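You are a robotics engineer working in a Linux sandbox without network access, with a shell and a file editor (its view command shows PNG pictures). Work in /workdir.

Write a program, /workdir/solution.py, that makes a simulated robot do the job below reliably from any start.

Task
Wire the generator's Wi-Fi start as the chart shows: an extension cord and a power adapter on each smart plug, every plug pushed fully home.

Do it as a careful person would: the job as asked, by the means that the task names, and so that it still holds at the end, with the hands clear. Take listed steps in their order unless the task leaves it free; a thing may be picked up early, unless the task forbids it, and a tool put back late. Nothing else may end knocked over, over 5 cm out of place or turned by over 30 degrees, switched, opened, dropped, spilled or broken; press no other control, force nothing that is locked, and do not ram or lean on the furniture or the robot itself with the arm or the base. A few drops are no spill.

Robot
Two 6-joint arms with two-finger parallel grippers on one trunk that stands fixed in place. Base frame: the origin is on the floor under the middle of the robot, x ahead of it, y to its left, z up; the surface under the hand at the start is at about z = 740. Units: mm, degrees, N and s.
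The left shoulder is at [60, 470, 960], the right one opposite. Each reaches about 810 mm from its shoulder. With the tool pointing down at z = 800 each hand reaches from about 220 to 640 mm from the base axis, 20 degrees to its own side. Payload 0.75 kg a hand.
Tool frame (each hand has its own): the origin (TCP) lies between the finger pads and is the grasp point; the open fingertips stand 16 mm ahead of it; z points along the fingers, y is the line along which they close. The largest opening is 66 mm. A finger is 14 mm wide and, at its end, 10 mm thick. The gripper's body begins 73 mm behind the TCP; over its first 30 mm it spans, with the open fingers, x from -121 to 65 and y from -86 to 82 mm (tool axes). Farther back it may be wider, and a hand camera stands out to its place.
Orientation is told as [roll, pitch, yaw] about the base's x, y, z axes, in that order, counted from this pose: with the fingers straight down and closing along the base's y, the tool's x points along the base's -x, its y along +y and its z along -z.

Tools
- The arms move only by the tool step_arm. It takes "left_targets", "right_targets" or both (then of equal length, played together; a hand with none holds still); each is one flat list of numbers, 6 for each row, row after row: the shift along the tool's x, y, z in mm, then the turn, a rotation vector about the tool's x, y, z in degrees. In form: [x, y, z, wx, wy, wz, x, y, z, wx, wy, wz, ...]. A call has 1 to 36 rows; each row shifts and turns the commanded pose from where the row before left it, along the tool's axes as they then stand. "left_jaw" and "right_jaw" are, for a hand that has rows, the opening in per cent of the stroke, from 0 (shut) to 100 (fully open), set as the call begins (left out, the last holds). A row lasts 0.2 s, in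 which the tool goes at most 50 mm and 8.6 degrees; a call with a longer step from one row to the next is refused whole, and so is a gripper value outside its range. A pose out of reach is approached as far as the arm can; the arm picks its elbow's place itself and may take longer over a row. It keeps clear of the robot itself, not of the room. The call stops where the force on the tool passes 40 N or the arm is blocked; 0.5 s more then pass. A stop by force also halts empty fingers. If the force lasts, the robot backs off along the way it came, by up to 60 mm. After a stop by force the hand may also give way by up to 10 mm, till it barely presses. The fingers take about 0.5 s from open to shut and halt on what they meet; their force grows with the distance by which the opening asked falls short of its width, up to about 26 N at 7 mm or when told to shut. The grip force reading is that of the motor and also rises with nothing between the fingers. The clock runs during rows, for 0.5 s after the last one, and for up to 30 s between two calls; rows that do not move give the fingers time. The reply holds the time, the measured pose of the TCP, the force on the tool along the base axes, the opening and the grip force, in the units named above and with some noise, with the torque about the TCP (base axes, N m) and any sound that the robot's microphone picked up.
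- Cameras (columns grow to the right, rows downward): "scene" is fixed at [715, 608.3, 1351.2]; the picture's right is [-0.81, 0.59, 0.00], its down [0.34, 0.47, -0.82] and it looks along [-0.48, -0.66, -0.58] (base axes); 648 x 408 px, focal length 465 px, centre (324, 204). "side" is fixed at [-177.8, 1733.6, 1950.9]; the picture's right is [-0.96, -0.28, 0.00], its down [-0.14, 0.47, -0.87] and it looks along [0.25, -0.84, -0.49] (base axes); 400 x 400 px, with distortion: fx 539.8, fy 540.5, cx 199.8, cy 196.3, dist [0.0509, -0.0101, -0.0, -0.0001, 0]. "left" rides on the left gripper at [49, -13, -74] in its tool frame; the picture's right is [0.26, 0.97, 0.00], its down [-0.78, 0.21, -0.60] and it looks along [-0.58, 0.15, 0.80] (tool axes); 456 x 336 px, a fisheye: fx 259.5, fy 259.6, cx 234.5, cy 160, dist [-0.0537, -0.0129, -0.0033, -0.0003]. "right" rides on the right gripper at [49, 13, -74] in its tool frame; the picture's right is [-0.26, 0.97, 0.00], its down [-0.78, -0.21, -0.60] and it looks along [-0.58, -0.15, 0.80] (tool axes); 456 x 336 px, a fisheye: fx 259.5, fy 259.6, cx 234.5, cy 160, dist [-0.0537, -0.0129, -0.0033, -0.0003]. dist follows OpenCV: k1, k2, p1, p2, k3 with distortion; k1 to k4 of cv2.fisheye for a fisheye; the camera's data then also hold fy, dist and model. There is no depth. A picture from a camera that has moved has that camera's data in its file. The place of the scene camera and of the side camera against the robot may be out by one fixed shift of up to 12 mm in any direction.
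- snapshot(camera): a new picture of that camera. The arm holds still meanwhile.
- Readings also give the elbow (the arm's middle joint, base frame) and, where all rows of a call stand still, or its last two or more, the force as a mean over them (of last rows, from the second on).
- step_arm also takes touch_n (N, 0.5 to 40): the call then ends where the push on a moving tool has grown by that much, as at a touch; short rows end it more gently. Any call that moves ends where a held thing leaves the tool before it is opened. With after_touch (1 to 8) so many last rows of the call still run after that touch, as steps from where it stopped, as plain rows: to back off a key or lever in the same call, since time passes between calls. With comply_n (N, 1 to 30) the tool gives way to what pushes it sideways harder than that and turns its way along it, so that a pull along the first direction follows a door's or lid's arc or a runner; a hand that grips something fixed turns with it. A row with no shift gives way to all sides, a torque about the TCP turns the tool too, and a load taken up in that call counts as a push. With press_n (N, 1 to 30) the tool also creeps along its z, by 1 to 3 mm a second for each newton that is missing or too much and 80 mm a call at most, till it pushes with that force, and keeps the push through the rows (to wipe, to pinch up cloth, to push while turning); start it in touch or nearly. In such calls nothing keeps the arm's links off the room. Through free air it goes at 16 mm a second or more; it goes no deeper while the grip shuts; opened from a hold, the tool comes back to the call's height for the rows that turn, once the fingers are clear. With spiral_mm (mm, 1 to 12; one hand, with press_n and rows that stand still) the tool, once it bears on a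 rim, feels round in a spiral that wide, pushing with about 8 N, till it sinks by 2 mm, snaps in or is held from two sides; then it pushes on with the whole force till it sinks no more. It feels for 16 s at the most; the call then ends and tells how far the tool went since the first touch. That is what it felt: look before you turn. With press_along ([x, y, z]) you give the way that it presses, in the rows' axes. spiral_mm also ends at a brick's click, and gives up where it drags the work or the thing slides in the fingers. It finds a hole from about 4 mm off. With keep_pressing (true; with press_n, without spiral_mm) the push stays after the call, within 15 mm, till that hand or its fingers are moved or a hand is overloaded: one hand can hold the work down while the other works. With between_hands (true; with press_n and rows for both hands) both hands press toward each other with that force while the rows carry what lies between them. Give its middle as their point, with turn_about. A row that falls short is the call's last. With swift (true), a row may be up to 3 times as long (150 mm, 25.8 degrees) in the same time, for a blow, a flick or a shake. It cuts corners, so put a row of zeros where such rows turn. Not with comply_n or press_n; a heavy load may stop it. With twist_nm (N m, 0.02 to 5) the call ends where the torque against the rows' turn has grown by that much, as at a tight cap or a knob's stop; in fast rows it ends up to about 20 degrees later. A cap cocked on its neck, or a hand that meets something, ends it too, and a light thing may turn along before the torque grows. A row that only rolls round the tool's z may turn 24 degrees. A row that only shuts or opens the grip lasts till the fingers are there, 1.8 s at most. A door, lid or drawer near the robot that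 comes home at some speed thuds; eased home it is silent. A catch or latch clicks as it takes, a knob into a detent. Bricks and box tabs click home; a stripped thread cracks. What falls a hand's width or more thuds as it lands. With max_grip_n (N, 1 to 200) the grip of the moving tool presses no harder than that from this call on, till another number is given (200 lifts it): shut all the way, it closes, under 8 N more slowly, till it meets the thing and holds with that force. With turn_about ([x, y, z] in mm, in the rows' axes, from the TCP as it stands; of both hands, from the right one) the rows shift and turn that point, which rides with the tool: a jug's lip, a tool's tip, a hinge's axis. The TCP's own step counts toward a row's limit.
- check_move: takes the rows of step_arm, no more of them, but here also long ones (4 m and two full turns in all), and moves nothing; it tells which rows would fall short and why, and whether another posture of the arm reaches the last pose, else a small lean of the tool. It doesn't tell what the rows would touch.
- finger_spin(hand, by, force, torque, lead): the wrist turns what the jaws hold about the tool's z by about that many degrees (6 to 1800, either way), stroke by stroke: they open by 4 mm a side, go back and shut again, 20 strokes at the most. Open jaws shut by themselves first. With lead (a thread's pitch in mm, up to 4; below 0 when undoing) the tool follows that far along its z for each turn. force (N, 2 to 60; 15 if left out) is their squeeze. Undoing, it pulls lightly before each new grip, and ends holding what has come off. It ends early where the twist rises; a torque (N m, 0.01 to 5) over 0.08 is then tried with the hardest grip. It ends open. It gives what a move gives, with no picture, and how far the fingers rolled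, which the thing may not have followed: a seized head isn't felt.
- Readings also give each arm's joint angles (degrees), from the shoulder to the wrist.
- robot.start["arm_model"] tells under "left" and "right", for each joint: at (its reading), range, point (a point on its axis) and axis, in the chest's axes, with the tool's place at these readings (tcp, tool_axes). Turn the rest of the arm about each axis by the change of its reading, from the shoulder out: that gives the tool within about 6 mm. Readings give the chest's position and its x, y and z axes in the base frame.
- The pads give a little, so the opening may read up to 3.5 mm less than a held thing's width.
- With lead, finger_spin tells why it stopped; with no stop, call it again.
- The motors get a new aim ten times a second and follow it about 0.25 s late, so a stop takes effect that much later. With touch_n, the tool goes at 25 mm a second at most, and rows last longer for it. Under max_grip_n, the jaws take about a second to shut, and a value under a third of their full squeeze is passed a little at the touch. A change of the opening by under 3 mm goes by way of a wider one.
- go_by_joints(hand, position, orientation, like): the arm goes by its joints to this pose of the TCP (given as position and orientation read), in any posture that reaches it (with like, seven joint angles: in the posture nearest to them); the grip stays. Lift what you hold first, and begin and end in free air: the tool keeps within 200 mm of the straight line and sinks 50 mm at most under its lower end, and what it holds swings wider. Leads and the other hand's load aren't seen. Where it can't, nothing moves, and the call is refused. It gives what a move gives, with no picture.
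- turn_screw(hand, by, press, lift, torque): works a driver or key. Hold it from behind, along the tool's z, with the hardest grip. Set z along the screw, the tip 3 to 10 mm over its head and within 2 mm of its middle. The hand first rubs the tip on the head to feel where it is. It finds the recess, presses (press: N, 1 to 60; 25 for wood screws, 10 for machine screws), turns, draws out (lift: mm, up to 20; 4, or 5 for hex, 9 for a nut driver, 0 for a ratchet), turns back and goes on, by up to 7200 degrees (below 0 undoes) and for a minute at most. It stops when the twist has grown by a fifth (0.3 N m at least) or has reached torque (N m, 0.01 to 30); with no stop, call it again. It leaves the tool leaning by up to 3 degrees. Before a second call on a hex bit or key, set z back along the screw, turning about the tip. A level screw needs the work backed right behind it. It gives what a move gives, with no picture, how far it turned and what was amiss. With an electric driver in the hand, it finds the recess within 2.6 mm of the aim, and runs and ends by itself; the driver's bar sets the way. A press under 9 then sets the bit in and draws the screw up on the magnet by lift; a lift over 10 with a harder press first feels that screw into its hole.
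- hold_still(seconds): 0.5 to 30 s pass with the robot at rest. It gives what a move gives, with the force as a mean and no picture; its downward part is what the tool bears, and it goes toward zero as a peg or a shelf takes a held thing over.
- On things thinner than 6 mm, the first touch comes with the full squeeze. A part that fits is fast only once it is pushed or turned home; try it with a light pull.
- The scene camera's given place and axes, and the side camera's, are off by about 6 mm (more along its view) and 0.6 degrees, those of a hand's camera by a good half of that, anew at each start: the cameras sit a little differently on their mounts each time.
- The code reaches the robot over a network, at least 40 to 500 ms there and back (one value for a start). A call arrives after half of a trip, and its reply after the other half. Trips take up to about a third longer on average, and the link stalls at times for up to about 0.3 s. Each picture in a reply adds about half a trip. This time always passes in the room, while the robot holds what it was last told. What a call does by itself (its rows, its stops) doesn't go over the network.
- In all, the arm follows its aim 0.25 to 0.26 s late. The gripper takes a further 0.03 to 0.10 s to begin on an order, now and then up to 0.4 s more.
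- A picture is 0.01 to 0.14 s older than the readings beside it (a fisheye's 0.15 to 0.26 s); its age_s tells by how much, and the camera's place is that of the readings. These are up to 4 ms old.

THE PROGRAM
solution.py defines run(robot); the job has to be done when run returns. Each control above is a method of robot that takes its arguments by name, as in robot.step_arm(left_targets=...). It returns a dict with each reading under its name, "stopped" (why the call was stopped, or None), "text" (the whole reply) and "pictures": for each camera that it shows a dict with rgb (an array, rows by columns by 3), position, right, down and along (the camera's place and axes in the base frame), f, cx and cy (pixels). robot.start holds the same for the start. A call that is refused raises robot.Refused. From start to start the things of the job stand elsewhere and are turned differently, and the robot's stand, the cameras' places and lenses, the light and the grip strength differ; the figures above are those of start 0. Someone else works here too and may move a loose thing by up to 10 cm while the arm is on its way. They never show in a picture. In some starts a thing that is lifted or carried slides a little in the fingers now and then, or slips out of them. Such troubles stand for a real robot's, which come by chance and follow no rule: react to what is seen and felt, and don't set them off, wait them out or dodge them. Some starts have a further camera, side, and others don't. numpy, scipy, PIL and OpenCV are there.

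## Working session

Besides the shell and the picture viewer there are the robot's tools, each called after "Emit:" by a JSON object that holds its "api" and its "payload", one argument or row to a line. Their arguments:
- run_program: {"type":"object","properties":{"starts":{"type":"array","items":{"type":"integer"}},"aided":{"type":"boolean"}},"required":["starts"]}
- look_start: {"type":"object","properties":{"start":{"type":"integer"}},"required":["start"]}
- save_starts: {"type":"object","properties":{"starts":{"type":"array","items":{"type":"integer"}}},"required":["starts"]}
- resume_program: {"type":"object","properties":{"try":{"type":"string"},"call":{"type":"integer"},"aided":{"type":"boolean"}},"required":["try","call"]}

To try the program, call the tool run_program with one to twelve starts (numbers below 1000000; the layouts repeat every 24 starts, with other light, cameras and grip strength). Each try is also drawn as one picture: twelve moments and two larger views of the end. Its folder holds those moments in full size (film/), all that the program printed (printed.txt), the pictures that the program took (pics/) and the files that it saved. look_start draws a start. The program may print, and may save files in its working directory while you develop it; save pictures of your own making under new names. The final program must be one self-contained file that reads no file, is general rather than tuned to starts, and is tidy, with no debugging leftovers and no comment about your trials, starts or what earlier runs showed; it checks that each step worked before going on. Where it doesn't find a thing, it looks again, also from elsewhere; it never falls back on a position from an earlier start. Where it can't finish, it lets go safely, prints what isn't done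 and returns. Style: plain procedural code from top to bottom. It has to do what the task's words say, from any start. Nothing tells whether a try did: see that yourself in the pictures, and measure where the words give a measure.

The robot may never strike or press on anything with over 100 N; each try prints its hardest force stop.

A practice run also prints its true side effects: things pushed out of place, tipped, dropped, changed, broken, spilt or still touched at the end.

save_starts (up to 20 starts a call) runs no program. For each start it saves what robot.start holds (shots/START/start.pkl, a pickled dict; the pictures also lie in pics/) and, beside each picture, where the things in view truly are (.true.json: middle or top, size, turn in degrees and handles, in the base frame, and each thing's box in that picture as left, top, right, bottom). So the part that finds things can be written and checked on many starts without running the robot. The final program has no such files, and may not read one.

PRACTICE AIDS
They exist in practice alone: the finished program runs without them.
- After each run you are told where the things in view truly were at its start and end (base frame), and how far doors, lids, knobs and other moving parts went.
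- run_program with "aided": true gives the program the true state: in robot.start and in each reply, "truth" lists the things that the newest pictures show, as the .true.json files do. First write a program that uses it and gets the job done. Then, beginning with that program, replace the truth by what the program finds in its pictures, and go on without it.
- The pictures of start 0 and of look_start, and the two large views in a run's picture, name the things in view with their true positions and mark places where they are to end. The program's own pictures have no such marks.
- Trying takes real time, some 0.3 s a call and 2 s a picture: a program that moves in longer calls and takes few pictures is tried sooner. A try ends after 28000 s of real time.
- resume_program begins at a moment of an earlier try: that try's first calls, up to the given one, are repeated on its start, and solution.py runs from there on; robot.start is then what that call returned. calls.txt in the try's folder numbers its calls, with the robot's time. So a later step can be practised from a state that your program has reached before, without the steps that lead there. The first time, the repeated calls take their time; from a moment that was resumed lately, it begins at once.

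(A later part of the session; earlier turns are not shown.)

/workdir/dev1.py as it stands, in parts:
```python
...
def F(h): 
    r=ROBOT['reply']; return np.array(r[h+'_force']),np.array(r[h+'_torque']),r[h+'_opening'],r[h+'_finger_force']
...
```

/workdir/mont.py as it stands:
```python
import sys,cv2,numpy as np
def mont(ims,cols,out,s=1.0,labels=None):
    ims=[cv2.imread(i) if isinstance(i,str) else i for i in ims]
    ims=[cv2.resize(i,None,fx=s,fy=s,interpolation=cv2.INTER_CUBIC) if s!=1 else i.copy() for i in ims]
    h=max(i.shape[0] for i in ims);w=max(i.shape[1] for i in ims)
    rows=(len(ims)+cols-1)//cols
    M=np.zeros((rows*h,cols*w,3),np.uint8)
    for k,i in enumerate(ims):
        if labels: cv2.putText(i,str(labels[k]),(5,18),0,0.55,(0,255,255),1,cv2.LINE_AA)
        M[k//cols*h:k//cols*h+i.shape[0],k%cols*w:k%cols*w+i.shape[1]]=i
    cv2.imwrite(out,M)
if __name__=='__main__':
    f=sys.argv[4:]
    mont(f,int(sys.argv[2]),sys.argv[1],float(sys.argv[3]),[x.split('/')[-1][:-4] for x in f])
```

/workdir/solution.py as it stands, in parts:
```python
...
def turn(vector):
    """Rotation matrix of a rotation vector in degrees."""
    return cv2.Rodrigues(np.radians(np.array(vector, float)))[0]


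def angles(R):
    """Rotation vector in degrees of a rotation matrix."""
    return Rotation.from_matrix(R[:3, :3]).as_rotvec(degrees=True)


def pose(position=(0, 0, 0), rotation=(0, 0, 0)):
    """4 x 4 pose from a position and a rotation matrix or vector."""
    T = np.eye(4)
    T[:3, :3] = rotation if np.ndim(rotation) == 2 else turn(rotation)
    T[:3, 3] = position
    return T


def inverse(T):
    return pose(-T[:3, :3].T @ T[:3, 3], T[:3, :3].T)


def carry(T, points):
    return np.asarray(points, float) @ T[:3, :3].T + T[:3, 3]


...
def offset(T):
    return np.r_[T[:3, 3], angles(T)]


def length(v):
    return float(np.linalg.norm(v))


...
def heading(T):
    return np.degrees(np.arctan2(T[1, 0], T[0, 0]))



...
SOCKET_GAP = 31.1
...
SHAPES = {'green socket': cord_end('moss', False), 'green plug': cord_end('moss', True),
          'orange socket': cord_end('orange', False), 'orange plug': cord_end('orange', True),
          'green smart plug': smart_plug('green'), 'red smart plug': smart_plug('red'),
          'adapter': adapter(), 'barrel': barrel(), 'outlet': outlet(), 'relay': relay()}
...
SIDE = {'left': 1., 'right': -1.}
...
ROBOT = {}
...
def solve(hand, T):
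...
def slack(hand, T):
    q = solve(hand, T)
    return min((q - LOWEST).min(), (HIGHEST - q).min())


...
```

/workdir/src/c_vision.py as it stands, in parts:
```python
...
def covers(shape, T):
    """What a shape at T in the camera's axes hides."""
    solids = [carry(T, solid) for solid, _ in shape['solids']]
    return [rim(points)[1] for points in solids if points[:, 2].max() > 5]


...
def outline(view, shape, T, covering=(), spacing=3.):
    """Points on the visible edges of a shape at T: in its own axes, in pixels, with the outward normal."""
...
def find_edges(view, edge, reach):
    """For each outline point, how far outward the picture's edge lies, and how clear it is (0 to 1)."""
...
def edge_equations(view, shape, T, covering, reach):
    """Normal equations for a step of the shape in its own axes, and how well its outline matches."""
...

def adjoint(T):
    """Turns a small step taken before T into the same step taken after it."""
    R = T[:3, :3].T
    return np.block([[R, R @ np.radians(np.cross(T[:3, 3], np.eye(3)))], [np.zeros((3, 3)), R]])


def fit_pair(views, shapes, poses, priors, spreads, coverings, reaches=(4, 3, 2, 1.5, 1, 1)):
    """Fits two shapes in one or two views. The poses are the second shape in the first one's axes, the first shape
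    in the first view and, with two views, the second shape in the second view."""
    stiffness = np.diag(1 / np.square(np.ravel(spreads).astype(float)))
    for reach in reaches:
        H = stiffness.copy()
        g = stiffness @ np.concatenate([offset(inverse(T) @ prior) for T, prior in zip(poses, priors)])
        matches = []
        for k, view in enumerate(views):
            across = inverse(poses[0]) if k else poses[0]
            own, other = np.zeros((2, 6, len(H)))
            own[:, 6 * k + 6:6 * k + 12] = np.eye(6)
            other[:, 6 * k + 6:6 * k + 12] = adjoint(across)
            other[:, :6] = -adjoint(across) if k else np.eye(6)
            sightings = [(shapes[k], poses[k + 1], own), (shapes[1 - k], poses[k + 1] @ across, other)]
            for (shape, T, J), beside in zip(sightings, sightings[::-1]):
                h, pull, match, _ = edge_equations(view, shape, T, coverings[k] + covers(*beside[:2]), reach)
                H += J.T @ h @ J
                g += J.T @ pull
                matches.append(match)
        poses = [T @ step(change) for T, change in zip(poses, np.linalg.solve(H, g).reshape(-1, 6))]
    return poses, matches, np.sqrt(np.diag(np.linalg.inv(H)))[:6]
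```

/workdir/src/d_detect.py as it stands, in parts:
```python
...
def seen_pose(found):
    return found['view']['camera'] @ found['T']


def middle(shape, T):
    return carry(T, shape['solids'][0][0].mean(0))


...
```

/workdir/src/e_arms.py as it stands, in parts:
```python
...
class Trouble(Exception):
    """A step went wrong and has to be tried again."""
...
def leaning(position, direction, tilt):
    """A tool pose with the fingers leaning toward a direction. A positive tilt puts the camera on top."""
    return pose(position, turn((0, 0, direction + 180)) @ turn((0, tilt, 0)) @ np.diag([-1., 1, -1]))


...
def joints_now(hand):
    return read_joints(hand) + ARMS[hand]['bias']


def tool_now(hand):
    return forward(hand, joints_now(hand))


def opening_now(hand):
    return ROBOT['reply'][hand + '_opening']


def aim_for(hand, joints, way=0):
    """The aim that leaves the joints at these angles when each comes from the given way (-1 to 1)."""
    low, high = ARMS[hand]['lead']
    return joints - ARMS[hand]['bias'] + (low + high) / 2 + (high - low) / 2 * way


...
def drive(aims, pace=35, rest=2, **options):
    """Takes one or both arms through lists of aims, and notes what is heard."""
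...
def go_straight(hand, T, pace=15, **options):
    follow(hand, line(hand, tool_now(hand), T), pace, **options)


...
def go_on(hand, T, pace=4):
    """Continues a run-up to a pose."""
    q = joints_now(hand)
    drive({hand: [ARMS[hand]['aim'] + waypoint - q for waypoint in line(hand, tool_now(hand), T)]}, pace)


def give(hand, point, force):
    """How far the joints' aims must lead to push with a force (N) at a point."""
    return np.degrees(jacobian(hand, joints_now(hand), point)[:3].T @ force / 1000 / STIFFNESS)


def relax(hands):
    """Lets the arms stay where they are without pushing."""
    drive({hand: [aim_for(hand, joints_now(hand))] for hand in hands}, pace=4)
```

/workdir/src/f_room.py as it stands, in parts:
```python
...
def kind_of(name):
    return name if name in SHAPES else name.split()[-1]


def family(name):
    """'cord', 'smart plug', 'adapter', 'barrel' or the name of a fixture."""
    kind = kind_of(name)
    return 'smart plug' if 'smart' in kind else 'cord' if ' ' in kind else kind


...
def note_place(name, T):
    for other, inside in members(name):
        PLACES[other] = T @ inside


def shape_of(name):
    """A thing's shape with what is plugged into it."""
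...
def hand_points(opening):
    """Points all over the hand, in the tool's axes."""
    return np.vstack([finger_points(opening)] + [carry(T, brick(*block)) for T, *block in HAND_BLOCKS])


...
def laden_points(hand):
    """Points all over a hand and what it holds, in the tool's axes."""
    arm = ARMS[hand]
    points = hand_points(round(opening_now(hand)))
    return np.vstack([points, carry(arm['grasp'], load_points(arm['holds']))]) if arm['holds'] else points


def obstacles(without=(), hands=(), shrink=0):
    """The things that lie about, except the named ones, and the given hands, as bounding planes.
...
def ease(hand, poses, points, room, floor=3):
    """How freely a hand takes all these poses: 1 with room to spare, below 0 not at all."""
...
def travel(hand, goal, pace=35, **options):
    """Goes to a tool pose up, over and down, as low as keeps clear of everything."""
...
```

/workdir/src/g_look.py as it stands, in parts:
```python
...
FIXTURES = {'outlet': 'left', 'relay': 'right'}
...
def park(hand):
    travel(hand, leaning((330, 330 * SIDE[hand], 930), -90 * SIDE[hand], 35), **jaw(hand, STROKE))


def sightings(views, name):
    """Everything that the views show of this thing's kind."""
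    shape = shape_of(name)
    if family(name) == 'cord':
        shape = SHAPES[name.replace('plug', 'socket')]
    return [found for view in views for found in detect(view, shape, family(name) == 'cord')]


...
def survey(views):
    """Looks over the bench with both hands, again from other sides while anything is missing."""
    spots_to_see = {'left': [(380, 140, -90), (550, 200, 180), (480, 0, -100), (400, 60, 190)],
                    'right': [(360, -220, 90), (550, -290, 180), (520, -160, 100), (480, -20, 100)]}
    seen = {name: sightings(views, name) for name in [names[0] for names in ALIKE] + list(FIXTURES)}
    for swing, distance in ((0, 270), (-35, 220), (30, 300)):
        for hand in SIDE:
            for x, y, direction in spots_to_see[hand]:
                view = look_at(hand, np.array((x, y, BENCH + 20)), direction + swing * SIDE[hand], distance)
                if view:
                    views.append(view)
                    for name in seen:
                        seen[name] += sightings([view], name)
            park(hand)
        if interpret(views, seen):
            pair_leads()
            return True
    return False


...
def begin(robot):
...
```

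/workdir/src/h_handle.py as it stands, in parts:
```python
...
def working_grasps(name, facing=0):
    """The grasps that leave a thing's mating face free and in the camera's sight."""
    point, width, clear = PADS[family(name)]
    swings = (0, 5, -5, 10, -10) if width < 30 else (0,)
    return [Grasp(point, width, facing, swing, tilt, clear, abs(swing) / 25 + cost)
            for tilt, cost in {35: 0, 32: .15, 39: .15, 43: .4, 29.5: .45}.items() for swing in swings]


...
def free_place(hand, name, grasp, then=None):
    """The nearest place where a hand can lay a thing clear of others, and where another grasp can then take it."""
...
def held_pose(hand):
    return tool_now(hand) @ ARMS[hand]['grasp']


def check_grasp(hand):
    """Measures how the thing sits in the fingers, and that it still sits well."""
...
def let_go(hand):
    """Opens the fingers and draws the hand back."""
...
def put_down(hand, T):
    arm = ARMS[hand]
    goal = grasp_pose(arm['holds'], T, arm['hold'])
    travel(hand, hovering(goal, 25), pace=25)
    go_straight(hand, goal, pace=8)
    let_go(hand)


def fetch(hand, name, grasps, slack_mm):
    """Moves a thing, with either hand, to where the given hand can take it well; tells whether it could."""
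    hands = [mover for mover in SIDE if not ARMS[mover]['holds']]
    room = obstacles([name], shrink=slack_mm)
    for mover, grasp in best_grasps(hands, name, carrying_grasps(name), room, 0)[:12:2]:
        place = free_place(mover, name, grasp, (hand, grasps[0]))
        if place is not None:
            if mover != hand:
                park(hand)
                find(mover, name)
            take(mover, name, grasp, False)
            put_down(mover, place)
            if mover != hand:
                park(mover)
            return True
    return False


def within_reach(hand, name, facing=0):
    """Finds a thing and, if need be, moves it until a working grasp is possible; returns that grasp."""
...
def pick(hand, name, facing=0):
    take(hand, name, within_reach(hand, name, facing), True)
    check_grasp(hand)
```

```bash
cd /workdir; cat > src/i_insert.py <<'E'


# ---------------------------------------------------------------- plugging in
# A seat is the held thing's pose in its host's axes once it is home. The host is a box, or is held by the other hand.
# The link is the host's pose as the cameras measured it, in the axes of the hand that holds it or else of the base.

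def holders(host):
    return [hand for hand in SIDE if ARMS[hand]['holds'] == host]


def anchor(host):
    return next((tool_now(hand) for hand in holders(host)), np.eye(4))


def prong_length(hand):
    return max(solid[:, 0].max() for solid, _ in SHAPES[kind_of(ARMS[hand]['holds'])]['solids'])


def prong_tips(hand, home):
    """How deep the prongs are in, and how far off the middle."""
    return carry(inverse(home) @ held_pose(hand), (prong_length(hand), 0, 0))


def backed_off(hand, home, gap):
    """The tool's pose with the held thing this far short of home."""
    return home @ pose((-gap, 0, 0)) @ inverse(ARMS[hand]['grasp'])


def measure(hand, host, link, radius=0):
    """Looks at the held thing and its host together; renews the grasps and returns the link."""
    hands = [hand] + holders(host)
    views = [look(looker) for looker in hands]
    shapes = [shape_of(ARMS[hand]['holds']), shape_of(host)]
    if host in FIXTURES:
        shapes[0] = {**shapes[0], 'solids': [solid for solid in shapes[0]['solids'] if solid[0][:, 0].max() < 1]}
    priors = ([inverse(held_pose(hand)) @ anchor(host) @ link]
              + [inverse(ARMS[looker]['mount']) @ ARMS[looker]['grasp'] for looker in hands])
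    poses = list(priors)
    if radius:
        found = refine(views[0], shapes[1], anchor(host) @ link, radius, (4, 4, 4, 2, 2, 2),
                       covering=covers(shapes[0], poses[1]))
        poses[0] = inverse(poses[1]) @ found['T']
    spreads = [(5, 5, 5, 3, 3, 3)] + [(1, 1, 1, 2, 2, 2)] * len(hands)
    poses, matches = fit_pair(views, shapes, poses, priors, spreads)
    if min(matches[::2]) < .45 or max(matches[1::2]) < .35:
        raise Trouble(f'the {ARMS[hand]["holds"]} is not seen at the {host}')
    for looker, T in zip(hands, poses[1:]):
        ARMS[looker]['grasp'] = ARMS[looker]['mount'] @ T
    return inverse(anchor(host)) @ held_pose(hand) @ poses[0]


def enter(hand, host, seat, link):
    """Lines the prongs up before their holes and slips them in with little force."""
    aside = [0, 0, .8, -.8, 1.6, -1.6]
    for attempt in range(16):
        home = anchor(host) @ link @ seat @ pose((0, 0, aside[0]))
        run_up(hand, backed_off(hand, home, prong_length(hand) + (1.5 if attempt else 3.5)), home[:3, 0])
        link = measure(hand, host, link)
        home = anchor(host) @ link @ seat @ pose((0, 0, aside[0]))
        depth, *off = prong_tips(hand, home)
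        if length(off) > 1 or length(angles(inverse(home) @ held_pose(hand))) > 3:
            continue
        go_on(hand, pose(home[:3, 0] * (3.7 - depth)) @ tool_now(hand), 1.5)
        link = measure(hand, host, link)
        if prong_tips(hand, anchor(host) @ link @ seat)[0] > 1.4:
            return link
        aside.pop(0)
        if not aside:
            break
    raise Trouble(f'the {ARMS[hand]["holds"]} does not enter the {host}')


def push_home(hand, host, seat, link):
    """Pushes along the prongs, harder step by step, until they snap home."""
    braced = {holder: joints_now(holder) for holder in holders(host)}
    ROBOT['snapped'] = False
    for force in (6, 12, 15, 18, 21, 24, 27, 30):
        home = anchor(host) @ link @ seat
        way, point = home[:3, 0], home[:3, 3]
        gap = prong_length(hand) - prong_tips(hand, home)[0]
        if ROBOT['snapped'] or gap < -3:
            break
        goal = backed_off(hand, home, gap - 1)
        q = solve(hand, goal)
        aims = {holder: [aim_for(holder, joints) + give(holder, point, -force * way)]
                for holder, joints in braced.items()}
        aims[hand] = [aim_for(hand, q, np.clip((solve(hand, pose(way) @ goal) - q) / .03, -1, 1))
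                      + give(hand, point, force * way)]
        drive(aims, pace=2.5)
    relax([hand, *braced])


def insert(hand, host, seat):
    """From just before its host, puts the held thing in and checks that it is home."""
    for holder in [hand] + holders(host):
        check_grasp(holder)
    link = next((ARMS[holder]['grasp'] for holder in holders(host)), PLACES[host])
    go_straight(hand, backed_off(hand, anchor(host) @ link @ seat, prong_length(hand) + 9))
    link = enter(hand, host, seat, measure(hand, host, link, 20))
    for _ in range(3):
        push_home(hand, host, seat, link)
        link = measure(hand, host, link, 0)
        gap = prong_length(hand) - prong_tips(hand, anchor(host) @ link @ seat)[0]
        if gap < (2 if ROBOT['snapped'] else .4):
            return link
    raise Trouble(f'the {ARMS[hand]["holds"]} does not go home in the {host}')


def box_seat(hand, box, label):
    """Of the ways in which the held thing fits a box's socket, the one that the hand takes most freely."""
    room, points = obstacles(), hand_points(round(opening_now(hand)) + 12)
    rolls = range(0, 360, 15 if box == 'relay' else 180)
    seats = [pose((0, SOCKET_GAP * (1 if label == 'STOP' else -1), 0), turn((0, 0, roll)) @ turn((0, 90, 0)))
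             for roll in rolls]

    def freedom(seat):
        poses = [backed_off(hand, PLACES[box] @ seat, gap) for gap in (9, 45)]
        return ease(hand, poses, points, room) + min(slack(solve(hand, T)) for T in poses) / 100

    seat = max(seats, key=freedom)
    if freedom(seat) < 0:
        raise Trouble(f'the hand cannot reach {label} on the {box}')
    return seat


def plug_into_box(name, box, label):
    hand = FIXTURES[box]
    pick(hand, name)
    seat = box_seat(hand, box, label)
    travel(hand, backed_off(hand, PLACES[box] @ seat, 40), pace=25)
    link = insert(hand, box, seat)
    SEATS[name] = box, seat
    note_place(box, link)
    let_go(hand)


def meeting(seat):
    """The seat, or its upside down twin, and the tools' poses for joining what the hands hold low over the bench."""
    def tools(place, roll, seat):
        T = place @ pose(rotation=(roll, 0, 0))
        return {'left': T @ inverse(ARMS['left']['grasp'] @ seat), 'right': T @ inverse(ARMS['right']['grasp'])}

    roll, seat = min(product(range(0, 360, 45), (seat, seat @ pose(rotation=(180, 0, 0)))),
                     key=lambda choice: max(T[2, 2] for T in tools(np.eye(4), *choice).values()))
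    room, points = obstacles(), {hand: laden_points(hand) for hand in SIDE}
    places = product((0, -30, 30, -60, 60), (0, -40, 40, -80), (0, 20, 40, 70, 100), (0, 15, -15))
    for least in (.7, .1):
        for x, y, z, yaw in sorted(places, key=lambda place: length(np.multiply(place, (1, 1, 2, 3)))):
            poses = tools(pose((400 + x, y, BENCH + 50 + z), (0, 0, 90 + yaw)), roll, seat)
            away = pose(turn((0, 0, yaw)) @ (0, -40, 0)) @ poses['right']
            if min(ease('left', [poses['left']], points['left'], room, 10),
                   ease('right', [poses['right'], away], points['right'], room, 10)) > least:
                return seat, poses['left'], away
    raise Trouble('the hands have no room to meet')


def stand_by(hand):
    travel(hand, leaning((380, 240 * SIDE[hand], BENCH + 110), -90 * SIDE[hand], 35), pace=25)


def join(host, facing, name, seat):
    """Plugs a thing, with the right hand, into a host in the left, and lays both down by the smart plug."""
    within_reach('left', host, facing)
    stand_by('left')
    pick('right', name)
    stand_by('right')
    pick('left', host, facing)
    seat, left, right = meeting(seat)
    travel('left', left, pace=25)
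    relax(['left'])
    travel('right', right, pace=25)
    insert('right', host, seat)
    if family(host) == 'smart plug':
        keeper, SEATS[name] = 'left', (host, seat)
    else:
        keeper, SEATS[host] = 'right', (name, inverse(seat))
    let_go(OTHER[keeper])
    park(OTHER[keeper])
    lay_down(keeper)
E
python3 - <<'E'
import re
p='/workdir/src/c_vision.py'; s=open(p).read()
s=s.replace('''def fit_pair(views, shapes, poses, priors, spreads, coverings, reaches=(4, 3, 2, 1.5, 1, 1)):
    """Fits two shapes in one or two views. The poses are the second shape in the first one's axes, the first shape
    in the first view and, with two views, the second shape in the second view."""
    stiffness = np.diag(1 / np.square(np.ravel(spreads).astype(float)))
    for reach in reaches:''','''def fit_pair(views, shapes, poses, priors, spreads):
    """Fits two shapes in one or two views. The poses are the second shape in the first one's axes, the first shape
    in the first view and, with two views, the second shape in the second view."""
    stiffness = np.diag(1 / np.square(np.ravel(spreads).astype(float)))
    for reach in (8, 6, 4, 3, 2, 1.5, 1, 1):''')
s=s.replace('''                h, pull, match, _ = edge_equations(view, shape, T, coverings[k] + covers(*beside[:2]), reach)
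''','''                in_front = len(views) == 1 and shape is shapes[0]
                covering = view['covering'] + ([] if in_front else covers(*beside[:2]))
                h, pull, match, _ = edge_equations(view, shape, T, covering, reach)
''')
s=s.replace("    return poses, matches, np.sqrt(np.diag(np.linalg.inv(H)))[:6]","    return poses, matches")
s=s.replace("\n\n\n\ndef adjoint","\n\n\ndef adjoint")
open(p,'w').write(s)
p='/workdir/src/h_handle.py'; s=open(p).read()
s=s.replace('''def fetch(hand''','''def lay_down(hand):
    """Puts what the hand holds on the nearest free place; a smart plug where the left hand can take it again."""
    name, grasp = ARMS[hand]['holds'], ARMS[hand]['hold']
    note_place(name, held_pose(hand))
    then = ('left', working_grasps(name, 180)[0]) if family(name) == 'smart plug' else None
    place = free_place(hand, name, grasp, then)
    if place is None:
        raise Trouble(f'there is no room for the {name}')
    put_down(hand, place)


def fetch(hand''')
open(p,'w').write(s)
p='/workdir/src/i_insert.py'; s=open(p).read()
s=s.replace("places = product((0, -30, 30, -60, 60), (0, -40, 40, -80), (0, 20, 40, 70, 100), (0, 15, -15))","places = list(product((0, -30, 30, -60, 60), (0, -40, 40, -80), (0, 20, 40, 70, 100), (0, 15, -15)))")
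open(p,'w').write(s)
E
cat > hook.py <<'E'


# ================= development hook
import pickle, time, sys, traceback
np.set_printoptions(precision=1, suppress=True, linewidth=200)
DEV = {'call': 0, 'depth': 0, 'log': [], 'quiet': 0, 'out': open('trace.txt', 'w', buffering=1), 't0': time.time(), 'states': {}}
def note(*a): print('%4d %5.0f' % (DEV['call'], ROBOT['reply']['time'] if ROBOT else 0), ' ' * DEV['depth'], *a, file=DEV['out'])
class Spy:
    def __init__(s, r): s.r, s.start, s.Refused = r, r.start, r.Refused
    def snapshot(s, **k):
        r = s.r.snapshot(**k); DEV['call'] += 1; DEV['truth'] = r.get('truth'); return r
    def step_arm(s, **k):
        r = s.r.step_arm(**k); DEV['call'] += 1
        extra = [l for l in r['text'].split('\n') if not l.startswith(('time', 'left_', 'right_', 'chest', 'left joints', 'right joints', 'truth', 'stops so far'))]
        if extra: note('TEXT', extra)
        if DEV.get('loud'):
            ROBOT['reply'] = r
            note('   ', *[f"{h[0]} p{tool_now(h)[:3,3]} F{np.array(r[h+'_force'])} o{r[h+'_opening']}" for h in SIDE if h + '_targets' in k])
        return r
def brief(v):
    if isinstance(v, Grasp): return 'G(%s f%d s%d t%d)' % (v.point, v.facing, v.swing, v.tilt)
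    if isinstance(v, np.ndarray) and v.shape == (4, 4): return '%s/%.0f' % (v[:3, 3].round(), heading(v))
    return str(v) if isinstance(v, (str, int, bool, float, np.ndarray)) else '.'
def traced(name, loud=False, after=None):
    f = globals()[name]
    def g(*a, **k):
        note(name, *map(brief, a)); DEV['depth'] += 1; was = DEV.get('loud'); DEV['loud'] = loud or was
        try:
            r = f(*a, **k)
            if after: after(r, *a)
            return r
        except Trouble as t:
            if not hasattr(t, 'told'): note('TROUBLE', t); t.told = True
            raise
        finally: DEV['depth'] -= 1; DEV['loud'] = was
    globals()[name] = g
def overlay(view, shape, T, cov):
    e = outline(view, shape, T, cov, spacing=2.5)
    if len(e['pixels']):
        m, c = find_edges(view, e, 1.); view['entry']['dots'].append((np.float32(e['pixels']), (c > .3) & (abs(m) < 1)))
_look, _refine, _fit_pair, _detect = look, refine, fit_pair, detect
def look(hand, picture=None):
    view = _look(hand, picture); f = sys._getframe(1)
    tag = f.f_back.f_code.co_name if f.f_code.co_name[0] == '<' else f.f_code.co_name
    view['entry'] = {'call': DEV['call'], 'hand': hand, 'tag': tag, 'dots': [], 'joints': view['joints'], 'camera': view['camera'], 'truth': DEV.get('truth'),
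                     'arms': pickle.loads(pickle.dumps(ARMS)), 'reply': {k: v for k, v in ROBOT['reply'].items() if k not in ('pictures', 'truth', 'arm_model')}, 'places': dict(PLACES), 'seats': dict(SEATS)}
    DEV['log'].append(view['entry']); return view
def detect(view, shape, r):
    DEV['quiet'] += 1; R = _detect(view, shape, r); DEV['quiet'] -= 1
    for f in R: overlay(view, shape, f['T'], view['covering'])
    return R
def refine(view, shape, guess, *a, **k):
    f = _refine(view, shape, guess, *a, **k)
    if not DEV['quiet']:
        if view['entry']['tag'] != 'measure': overlay(view, shape, f['T'], view['covering'])
        note('fit m%.2f sh%.2f' % (f['match'], f['share']), 'd', offset(inverse(guess) @ seen_pose(f)))
    return f
def fit_pair(views, shapes, poses, priors, spreads, *a):
    P, m = _fit_pair(views, shapes, poses, priors, spreads, *a)
    for k, v in enumerate(views):
        own = P[k + 1]; oth = own @ (inverse(P[0]) if k else P[0])
        overlay(v, shapes[k], own, v['covering'] + (covers(shapes[1 - k], oth) if len(views) > 1 else [])); overlay(v, shapes[1 - k], oth, v['covering'] + covers(shapes[k], own))
        v['entry']['pair'] = (poses, priors, P)
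    note('pair', np.round(m, 2).tolist(), 'dX', offset(inverse(priors[0]) @ P[0]), 'slip', *[offset(inverse(a) @ b) for a, b in zip(priors[1:], P[1:])])
    return P, m
_measure = measure
def measure(hand, host, link, *a):
    link = _measure(hand, host, link, *a); home = anchor(host) @ link @ DEV['seat']
    note('tips', prong_tips(hand, home), 'ang', angles(inverse(home) @ held_pose(hand)))
    return link
_insert = insert
def insert(hand, host, seat):
    DEV['seat'] = seat; return _insert(hand, host, seat)
def checkpoint(*a):
    DEV['states'][DEV['call']] = pickle.dumps((PLACES, SEATS, ARMS)); note('checkpoint')
def restore(robot, folder, call):
    P, S, A = pickle.loads(pickle.load(open(f'/workdir/runs/{folder}/log.pkl', 'rb'))['states'][call])
    PLACES.update(P); SEATS.update(S); ARMS.update(A); DEV['call'] = call
    ROBOT.update(robot=robot, reply=robot.start, snapped=False)
for n in ('find', 'fetch', 'put_down', 'let_go', 'park', 'lay_down', 'sight', 'enter', 'within_reach', 'stand_by'): traced(n)
for n in ('plug_into_box', 'join', 'pick', 'insert'): traced(n, after=checkpoint)
traced('push_home', True)
traced('survey', after=lambda r, *a: (note(r, ARMS['left']['bias'], ARMS['right']['bias'], *[f'{n} {brief(T)}' for n, T in PLACES.items()]), checkpoint()))
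traced('take', after=lambda r, h, *a: note('opening', opening_now(h)))
traced('check_grasp', after=lambda r, h: note('pads', carry(inverse(ARMS[h]['grasp']), (0, 0, 8)), 'lean %.0f' % np.degrees(np.arcsin(ARMS[h]['grasp'][2, 0]))))
_run_up = run_up
def run_up(hand, T, d):
    _run_up(hand, T, d); note('run_up miss', offset(inverse(T) @ tool_now(hand)))
def developing(f):
    def g(robot):
        try: f(Spy(robot))
        except Exception: print(traceback.format_exc()[-900:])
        finally:
            note('end: real %.0f s, cpu %.0f s' % (time.time() - DEV['t0'], time.process_time()))
            pickle.dump({'log': DEV['log'], 'states': DEV['states']}, open('log.pkl', 'wb'))
    return g
E
cat > mk.sh <<'E'
#!/bin/bash
# no arguments: the final program; else the sources with the given development files
cd /workdir; cat src/*.py "$@" > solution.py; python3 -m py_compile solution.py
E
cat > show.py <<'E'
import sys,pickle,glob,cv2,numpy as np
from mont import mont
# show.py RUN calls|tags [scale] [cols] [crop x0 y0 x1 y1]
d=glob.glob('/workdir/runs/'+sys.argv[1])[0]; L=pickle.load(open(d+'/log.pkl','rb'))['log']
sel=eval(sys.argv[2]); s=float(sys.argv[3]) if len(sys.argv)>3 else 1.
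box=eval(sys.argv[4]) if len(sys.argv)>4 else (0,0,456,336); dots=len(sys.argv)<6
ims=[];lab=[]
for l in L:
    if l['call'] in sel or l['tag'] in sel:
        f=glob.glob(f"{d}/pics/{l['call']:03d}_{l['hand']}.png")
        if not f: continue
        im=(255*(cv2.imread(f[0])/255)**.8).astype('uint8'); im=cv2.resize(im,None,fx=s,fy=s,interpolation=cv2.INTER_CUBIC)
        for P,good in l['dots']*dots:
            for p,g in zip(P,good): cv2.circle(im,tuple(np.round(((p+.5)*s-.5)*16).astype(int)),10 if s<2 else 14,(0,255,255) if g else (255,0,255),-1,cv2.LINE_AA,4)
        x0,y0,x1,y1=[int(v*s) for v in box]; ims.append(im[y0:y1,x0:x1].copy()); lab.append(f"{l['call']} {l['hand'][0]} {l['tag']}")
mont(ims,min(len(ims),int(1850/ims[0].shape[1])),'/workdir/v/a.png',1,lab)
E
cat > t.py <<'E'
@developing
def run(robot):
    survey(begin(robot))
    plug_into_box('START barrel','relay','START')
    plug_into_box('STOP barrel','relay','STOP')
    park('right')
E
python3 - <<'E'
p='/workdir/src/g_look.py'; s=open(p).read()
s=s.replace("""                        seen[name] += sightings([view], name)
""","""                        seen[name] += sightings([view], name)
                    view['maps'].clear()
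""")
open(p,'w').write(s)
E
./mk.sh hook.py t.py
```

```text
(no output)
```

Emit:
{"api": "run_program", "payload": {
  "starts": [0,2]
}}

```text
start 0: the program ran to its end; ended at 112 s after 30 calls; force stops 0; side effects: rig lead barrel is still touched; picture: runs/023_start0/film.png
truly, at the start (base frame, mm): short orange extension cord middle [344.0, 224.0, 749.0]; short orange cord socket middle [392.0, 80.0, 750.0], turned -149.0 degrees; short orange cord plug middle [452.0, 105.0, 751.0], turned -149.0 degrees; short green extension cord middle [305.0, 222.0, 748.0]; short green cord socket middle [265.0, 74.0, 750.0], turned 175.0 degrees; short green cord plug middle [314.0, 63.0, 753.0], turned 172.0 degrees; adapter lead middle [453.0, -323.0, 743.0]; power adapter middle [432.0, -165.0, 755.0], turned 17.0 degrees; barrel plug middle [493.0, -144.0, 746.0], turned 17.0 degrees; adapter lead middle [246.0, -427.0, 742.0]; power adapter middle [286.0, -256.0, 755.0], turned -24.0 degrees; barrel plug middle [345.0, -279.0, 746.0], turned -24.0 degrees; green taped smart plug middle [419.0, -11.0, 755.0], turned 168.0 degrees; red taped smart plug middle [520.0, -49.0, 755.0], turned -172.0 degrees; wiring chart middle [710.0, -22.0, 873.0], turned -95.0 degrees
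truly, at the end (base frame, mm): short orange extension cord middle [344.0, 224.0, 749.0]; short orange cord socket middle [392.0, 80.0, 750.0], turned -149.0 degrees; short orange cord plug middle [452.0, 105.0, 751.0], turned -149.0 degrees; short green extension cord middle [305.0, 222.0, 748.0]; short green cord socket middle [265.0, 74.0, 750.0], turned 175.0 degrees; short green cord plug middle [314.0, 63.0, 753.0], turned 172.0 degrees; adapter lead middle [453.0, -323.0, 743.0]; power adapter middle [432.0, -165.0, 755.0], turned 17.0 degrees; barrel plug middle [493.0, -144.0, 746.0], turned 17.0 degrees; adapter lead middle [249.0, -425.0, 747.0]; power adapter middle [286.0, -256.0, 755.0], turned -24.0 degrees; barrel plug middle [347.0, -278.0, 780.0], turned -14.0 degrees; green taped smart plug middle [419.0, -11.0, 755.0], turned 168.0 degrees; red taped smart plug middle [520.0, -49.0, 755.0], turned -172.0 degrees; wiring chart middle [710.0, -22.0, 873.0], turned -95.0 degrees
 run
    plug_into_box('START barrel','relay','START')
    ~~~~~~~~~~~~~^^^^^^^^^^^^^^^^^^^^^^^^^^^^^^^^
  File "solution.py", line 1507, in g
    r = f(*a, **k)
  File "solution.py", line 1427, in plug_into_box
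    pick(hand, name)
    ~~~~^^^^^^^^^^^^
  File "solution.py", line 1507, in g
    r = f(*a, **k)
  File "solution.py", line 1299, in pick
    check_grasp(hand)
    ~~~~~~~~~~~^^^^^^
  File "solution.py", line 1507, in g
    r = f(*a, **k)
  File "solution.py", line 1220, in check_grasp
    view = look(hand)
  File "solution.py", line 1524, in look
    'arms': pickle.loads(pickle.dumps(ARMS)), 'reply': {k: v for k, v in ROBOT['reply'].items() if k not in ('pictures', 'truth', 'arm_model')}, 'places': dict(PLACES), 'seats': dict(SEATS)}
                         ~~~~~~~~~~~~^^^^^^
_pickle.PicklingError: Can't pickle <class '<run_path>.Grasp'>: import of module '<run_path>' failed

start 2: the program ran to its end; ended at 112 s after 28 calls; force stops 0; side effects: rig lead barrel is still touched; picture: runs/023_start2/film.png
truly, at the start (base frame, mm): short orange extension cord middle [518.0, 210.0, 744.0]; short orange cord socket middle [453.0, 93.0, 750.0], turned 140.0 degrees; short orange cord plug middle [494.0, 49.0, 750.0], turned 140.0 degrees; short green extension cord middle [289.0, 232.0, 745.0]; short green cord socket middle [294.0, 80.0, 750.0], turned -167.0 degrees; short green cord plug middle [355.0, 86.0, 750.0], turned -167.0 degrees; adapter lead middle [451.0, -388.0, 743.0]; power adapter middle [461.0, -213.0, 755.0], turned -14.0 degrees; barrel plug middle [524.0, -226.0, 746.0], turned -14.0 degrees; adapter lead middle [315.0, -476.0, 743.0]; power adapter middle [320.0, -301.0, 755.0], turned -12.0 degrees; barrel plug middle [383.0, -312.0, 746.0], turned -12.0 degrees; green taped smart plug middle [410.0, -43.0, 755.0], turned -164.0 degrees; red taped smart plug middle [530.0, -61.0, 755.0], turned -170.0 degrees
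truly, at the end (base frame, mm): short orange extension cord middle [518.0, 210.0, 744.0]; short orange cord socket middle [453.0, 93.0, 750.0], turned 140.0 degrees; short orange cord plug middle [494.0, 49.0, 750.0], turned 140.0 degrees; short green extension cord middle [289.0, 232.0, 745.0]; short green cord socket middle [294.0, 80.0, 750.0], turned -167.0 degrees; short green cord plug middle [355.0, 86.0, 750.0], turned -167.0 degrees; adapter lead middle [451.0, -388.0, 743.0]; power adapter middle [461.0, -213.0, 755.0], turned -14.0 degrees; barrel plug middle [524.0, -226.0, 746.0], turned -14.0 degrees; adapter lead middle [319.0, -474.0, 747.0]; power adapter middle [320.0, -301.0, 755.0], turned -12.0 degrees; barrel plug middle [386.0, -311.0, 777.0], turned -1.0 degrees; green taped smart plug middle [410.0, -43.0, 755.0], turned -164.0 degrees; red taped smart plug middle [530.0, -61.0, 755.0], turned -170.0 degrees; wiring chart middle [747.0, -88.0, 873.0], turned -75.0 degrees
 run
    plug_into_box('START barrel','relay','START')
    ~~~~~~~~~~~~~^^^^^^^^^^^^^^^^^^^^^^^^^^^^^^^^
  File "solution.py", line 1507, in g
    r = f(*a, **k)
  File "solution.py", line 1427, in plug_into_box
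    pick(hand, name)
    ~~~~^^^^^^^^^^^^
  File "solution.py", line 1507, in g
    r = f(*a, **k)
  File "solution.py", line 1299, in pick
    check_grasp(hand)
    ~~~~~~~~~~~^^^^^^
  File "solution.py", line 1507, in g
    r = f(*a, **k)
  File "solution.py", line 1220, in check_grasp
    view = look(hand)
  File "solution.py", line 1524, in look
    'arms': pickle.loads(pickle.dumps(ARMS)), 'reply': {k: v for k, v in ROBOT['reply'].items() if k not in ('pictures', 'truth', 'arm_model')}, 'places': dict(PLACES), 'seats': dict(SEATS)}
                         ~~~~~~~~~~~~^^^^^^
_pickle.PicklingError: Can't pickle <class '<run_path>.Grasp'>: import of module '<run_path>' failed
```

```bash
cd /workdir; python3 - <<'E'
p='/workdir/hook.py'; s=open(p).read()
s=s.replace("'arms': pickle.loads(pickle.dumps(ARMS))","'arms': plain_arms()")
s=s.replace("pickle.dumps((PLACES, SEATS, ARMS))","pickle.dumps((PLACES, SEATS, plain_arms()))")
s=s.replace("    PLACES.update(P); SEATS","    for a in A.values(): a['hold'] = a['hold'] and Grasp(*a['hold'])\n    PLACES.update(P); SEATS")
s=s.replace("def overlay(","def plain_arms(): return pickle.loads(pickle.dumps({h: {**a, 'hold': tuple(a.get('hold') or ())} for h, a in ARMS.items()}))\ndef overlay(")
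open(p,'w').write(s)
E
cat runs/023_start0/trace.txt runs/023_start2/trace.txt | cut -c1-700; tail -3 runs/023_start0/calls.txt; python3 show.py 023_start0 'range(100)' 0.8
```

```text
   0     0  survey .
   8    40   park left
  17    74   park right
  18    84   True [-0.3 -0.1 -0.3  0.6  0.2 -0.1] [ 0.  -0.2  0.2 -1.6  1.2 -0. ] chart [612. -12. 740.]/-6 green socket [263.  47. 752.]/-96 green plug [310.  45. 754.]/-98 orange plug [463.  86. 752.]/-59 orange socket [404.  57. 752.]/-59 green smart plug [425.  -1. 757.]/77 red smart plug [523. -39. 757.]/98 START adapter [ 275. -275.  754.]/-113 STOP adapter [ 427. -152.  754.]/107 START barrel [ 348. -269.  748.]/66 STOP barrel [ 488. -134.  746.]/107 outlet [548. 200. 778.]/-0 relay [ 548. -323.  778.]/-0
  18    84   checkpoint
  18    84  plug_into_box START barrel relay START
  18    84   pick right START barrel
  18    84    within_reach right START barrel 0
  18    84     find right START barrel
  20    97    take right START barrel G((-12, 0) f0 s10 t35) True
  21   100     sight right START barrel 30 0.55
  22   100      fit m0.91 sh1.00 d [-1.6  0.2 -0.5  2.2 -0.3 -0.2]
  23   103     run_up miss [ 2.2  0.2 -1.9 -0.2  0.4 -0.1]
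  23   103     sight right START barrel 6 0.55
  24   103      fit m0.89 sh1.00 d [-0.4  0.1 -0.8  0.5 -0.1 -0.2]
  25   106     run_up miss [-0.   0.9  0.  -0.2  0.1 -0.2]
  25   106     sight right START barrel 6 0.55
  26   106      fit m0.90 sh1.00 d [-0.3  0.1 -0.2 -0.2 -0.5  0.2]
  29   112     opening 12.1
  29   112    check_grasp right
  30   112  end: real 114 s, cpu 61 s
   0     0  survey .
   8    40   park left
  17    77   park right
  18    86   True [-0.9 -0.1 -0.   3.5 -0.6 -1.2] [-0.  -0.1 -0.   1.3 -2.  -0.1] chart [ 657. -102.  740.]/14 green plug [360.  72. 756.]/-77 green socket [303.  58. 755.]/-77 orange socket [439.  74. 745.]/-129 orange plug [486.  41. 744.]/-131 green smart plug [415. -27. 754.]/106 red smart plug [538. -45. 756.]/100 START adapter [ 329. -283.  755.]/78 STOP adapter [ 470. -193.  756.]/77 START barrel [ 391. -296.  749.]/79 STOP barrel [ 532. -209.  747.]/77 outlet [601. 205. 778.]/0 relay [ 606. -316.  779.]/1
  18    86   checkpoint
  18    86  plug_into_box START barrel relay START
  18    86   pick right START barrel
  18    86    within_reach right START barrel 0
  18    86     find right START barrel
  20    98    take right START barrel G((-12, 0) f0 s10 t35) True
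  21   102     sight right START barrel 30 0.55
  22   102      fit m0.93 sh1.00 d [ 0.4 -0.4 -0.   3.1  0.2 -0.1]
  23   106     run_up miss [ 2.4 -1.4 -0.6  0.3  0.1  0. ]
  23   106     sight right START barrel 6 0.55
  24   106      fit m0.87 sh1.00 d [ 0.2 -0.  -0.3  1.4  0.2  0.3]
  27   112     opening 12.0
  27   112    check_grasp right
  28   112  end: real 108 s, cpu 58 s
28 110.1 s step_arm
29 111.9 s step_arm
30 112.0 s snapshot
```

View /workdir/v/a.png

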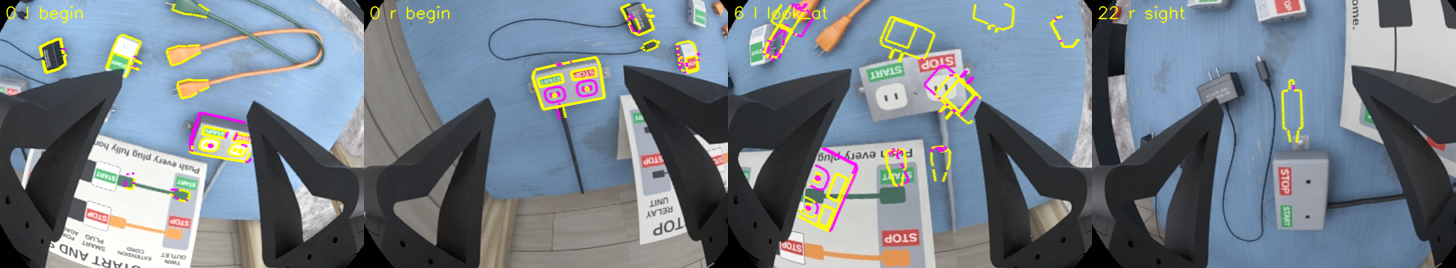

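```bash
cd /workdir; python3 - <<'E'
p='/workdir/show.py'; s=open(p).read()
s=s.replace("""for l in L:
    if l['call']""","""F={h:sorted(glob.glob(f'{d}/pics/*_{h}.png'),key=lambda f:int(f.split('/')[-1].split('_')[0]))[L[0]['tag']!='begin' and glob.glob(f'{d}/pics/000_{h}.png')!=[]:] for h in ('left','right')}
for l in L:
    f=[F[l['hand']].pop(0)] if F[l['hand']] else []
    if l['call']""").replace("""        f=glob.glob(f"{d}/pics/{l['call']:03d}_{l['hand']}.png")\n""","")
open(p,'w').write(s)
E
ls runs/023_start2/pics | tr '\n' ' '; python3 show.py 023_start2 'range(100)' 1
```

```text
000_left.json 000_left.png 000_right.json 000_right.png 000_scene.json 000_scene.png 000_side.json 000_side.png 003_left.json 003_left.png 006_left.json 006_left.png 009_left.json 009_left.png 012_left.json 012_left.png 016_right.json 016_right.png 019_right.json 019_right.png 022_right.json 022_right.png 025_right.json 025_right.png 030_right.json 030_right.png 032_right.json 032_right.png 035_right.json 035_right.png 040_right.json 040_right.png 
```

View /workdir/v/a.png

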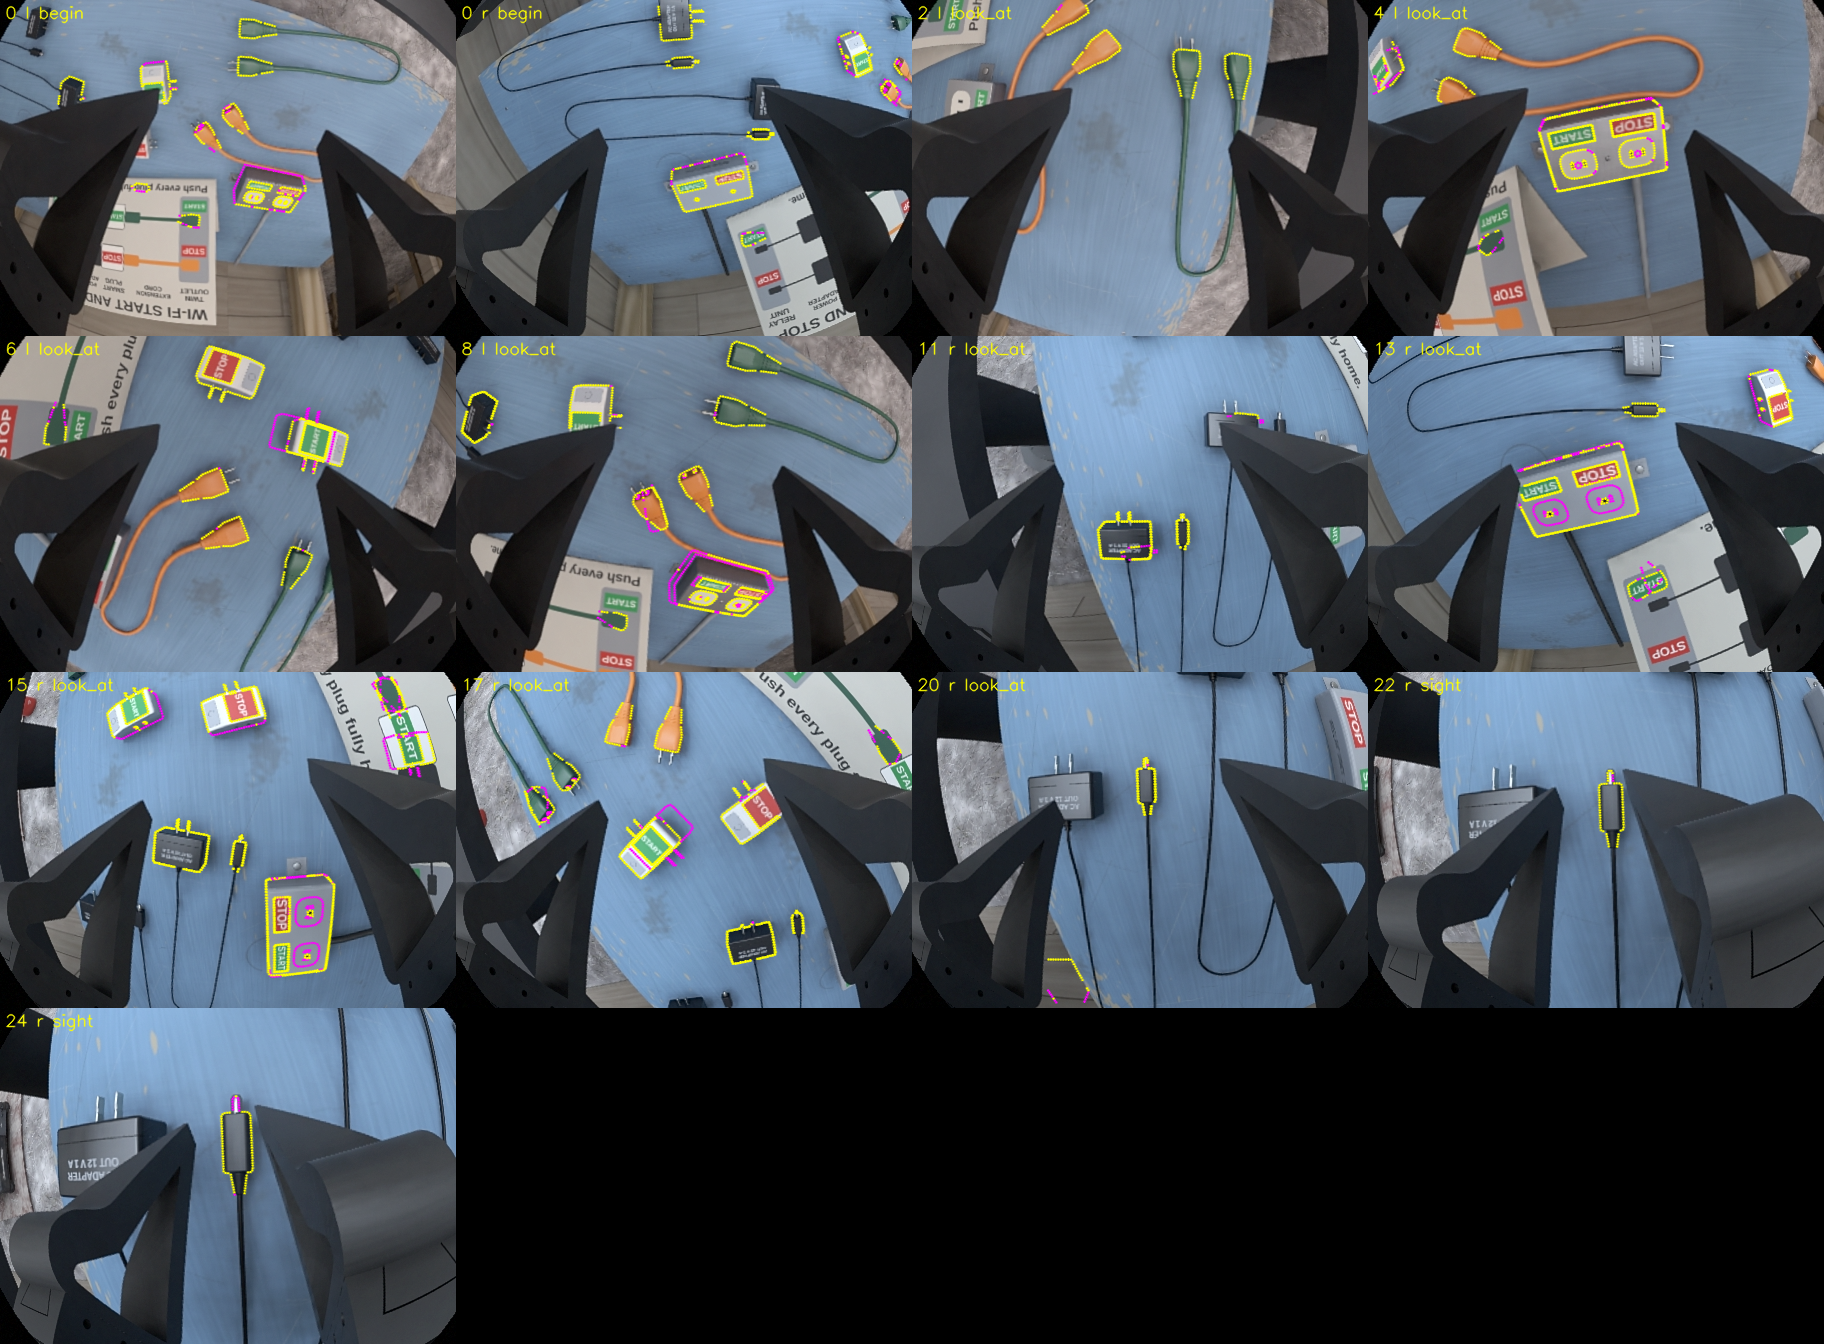

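```bash
cd /workdir; ./mk.sh hook.py t.py
```

```text
(no output)
```

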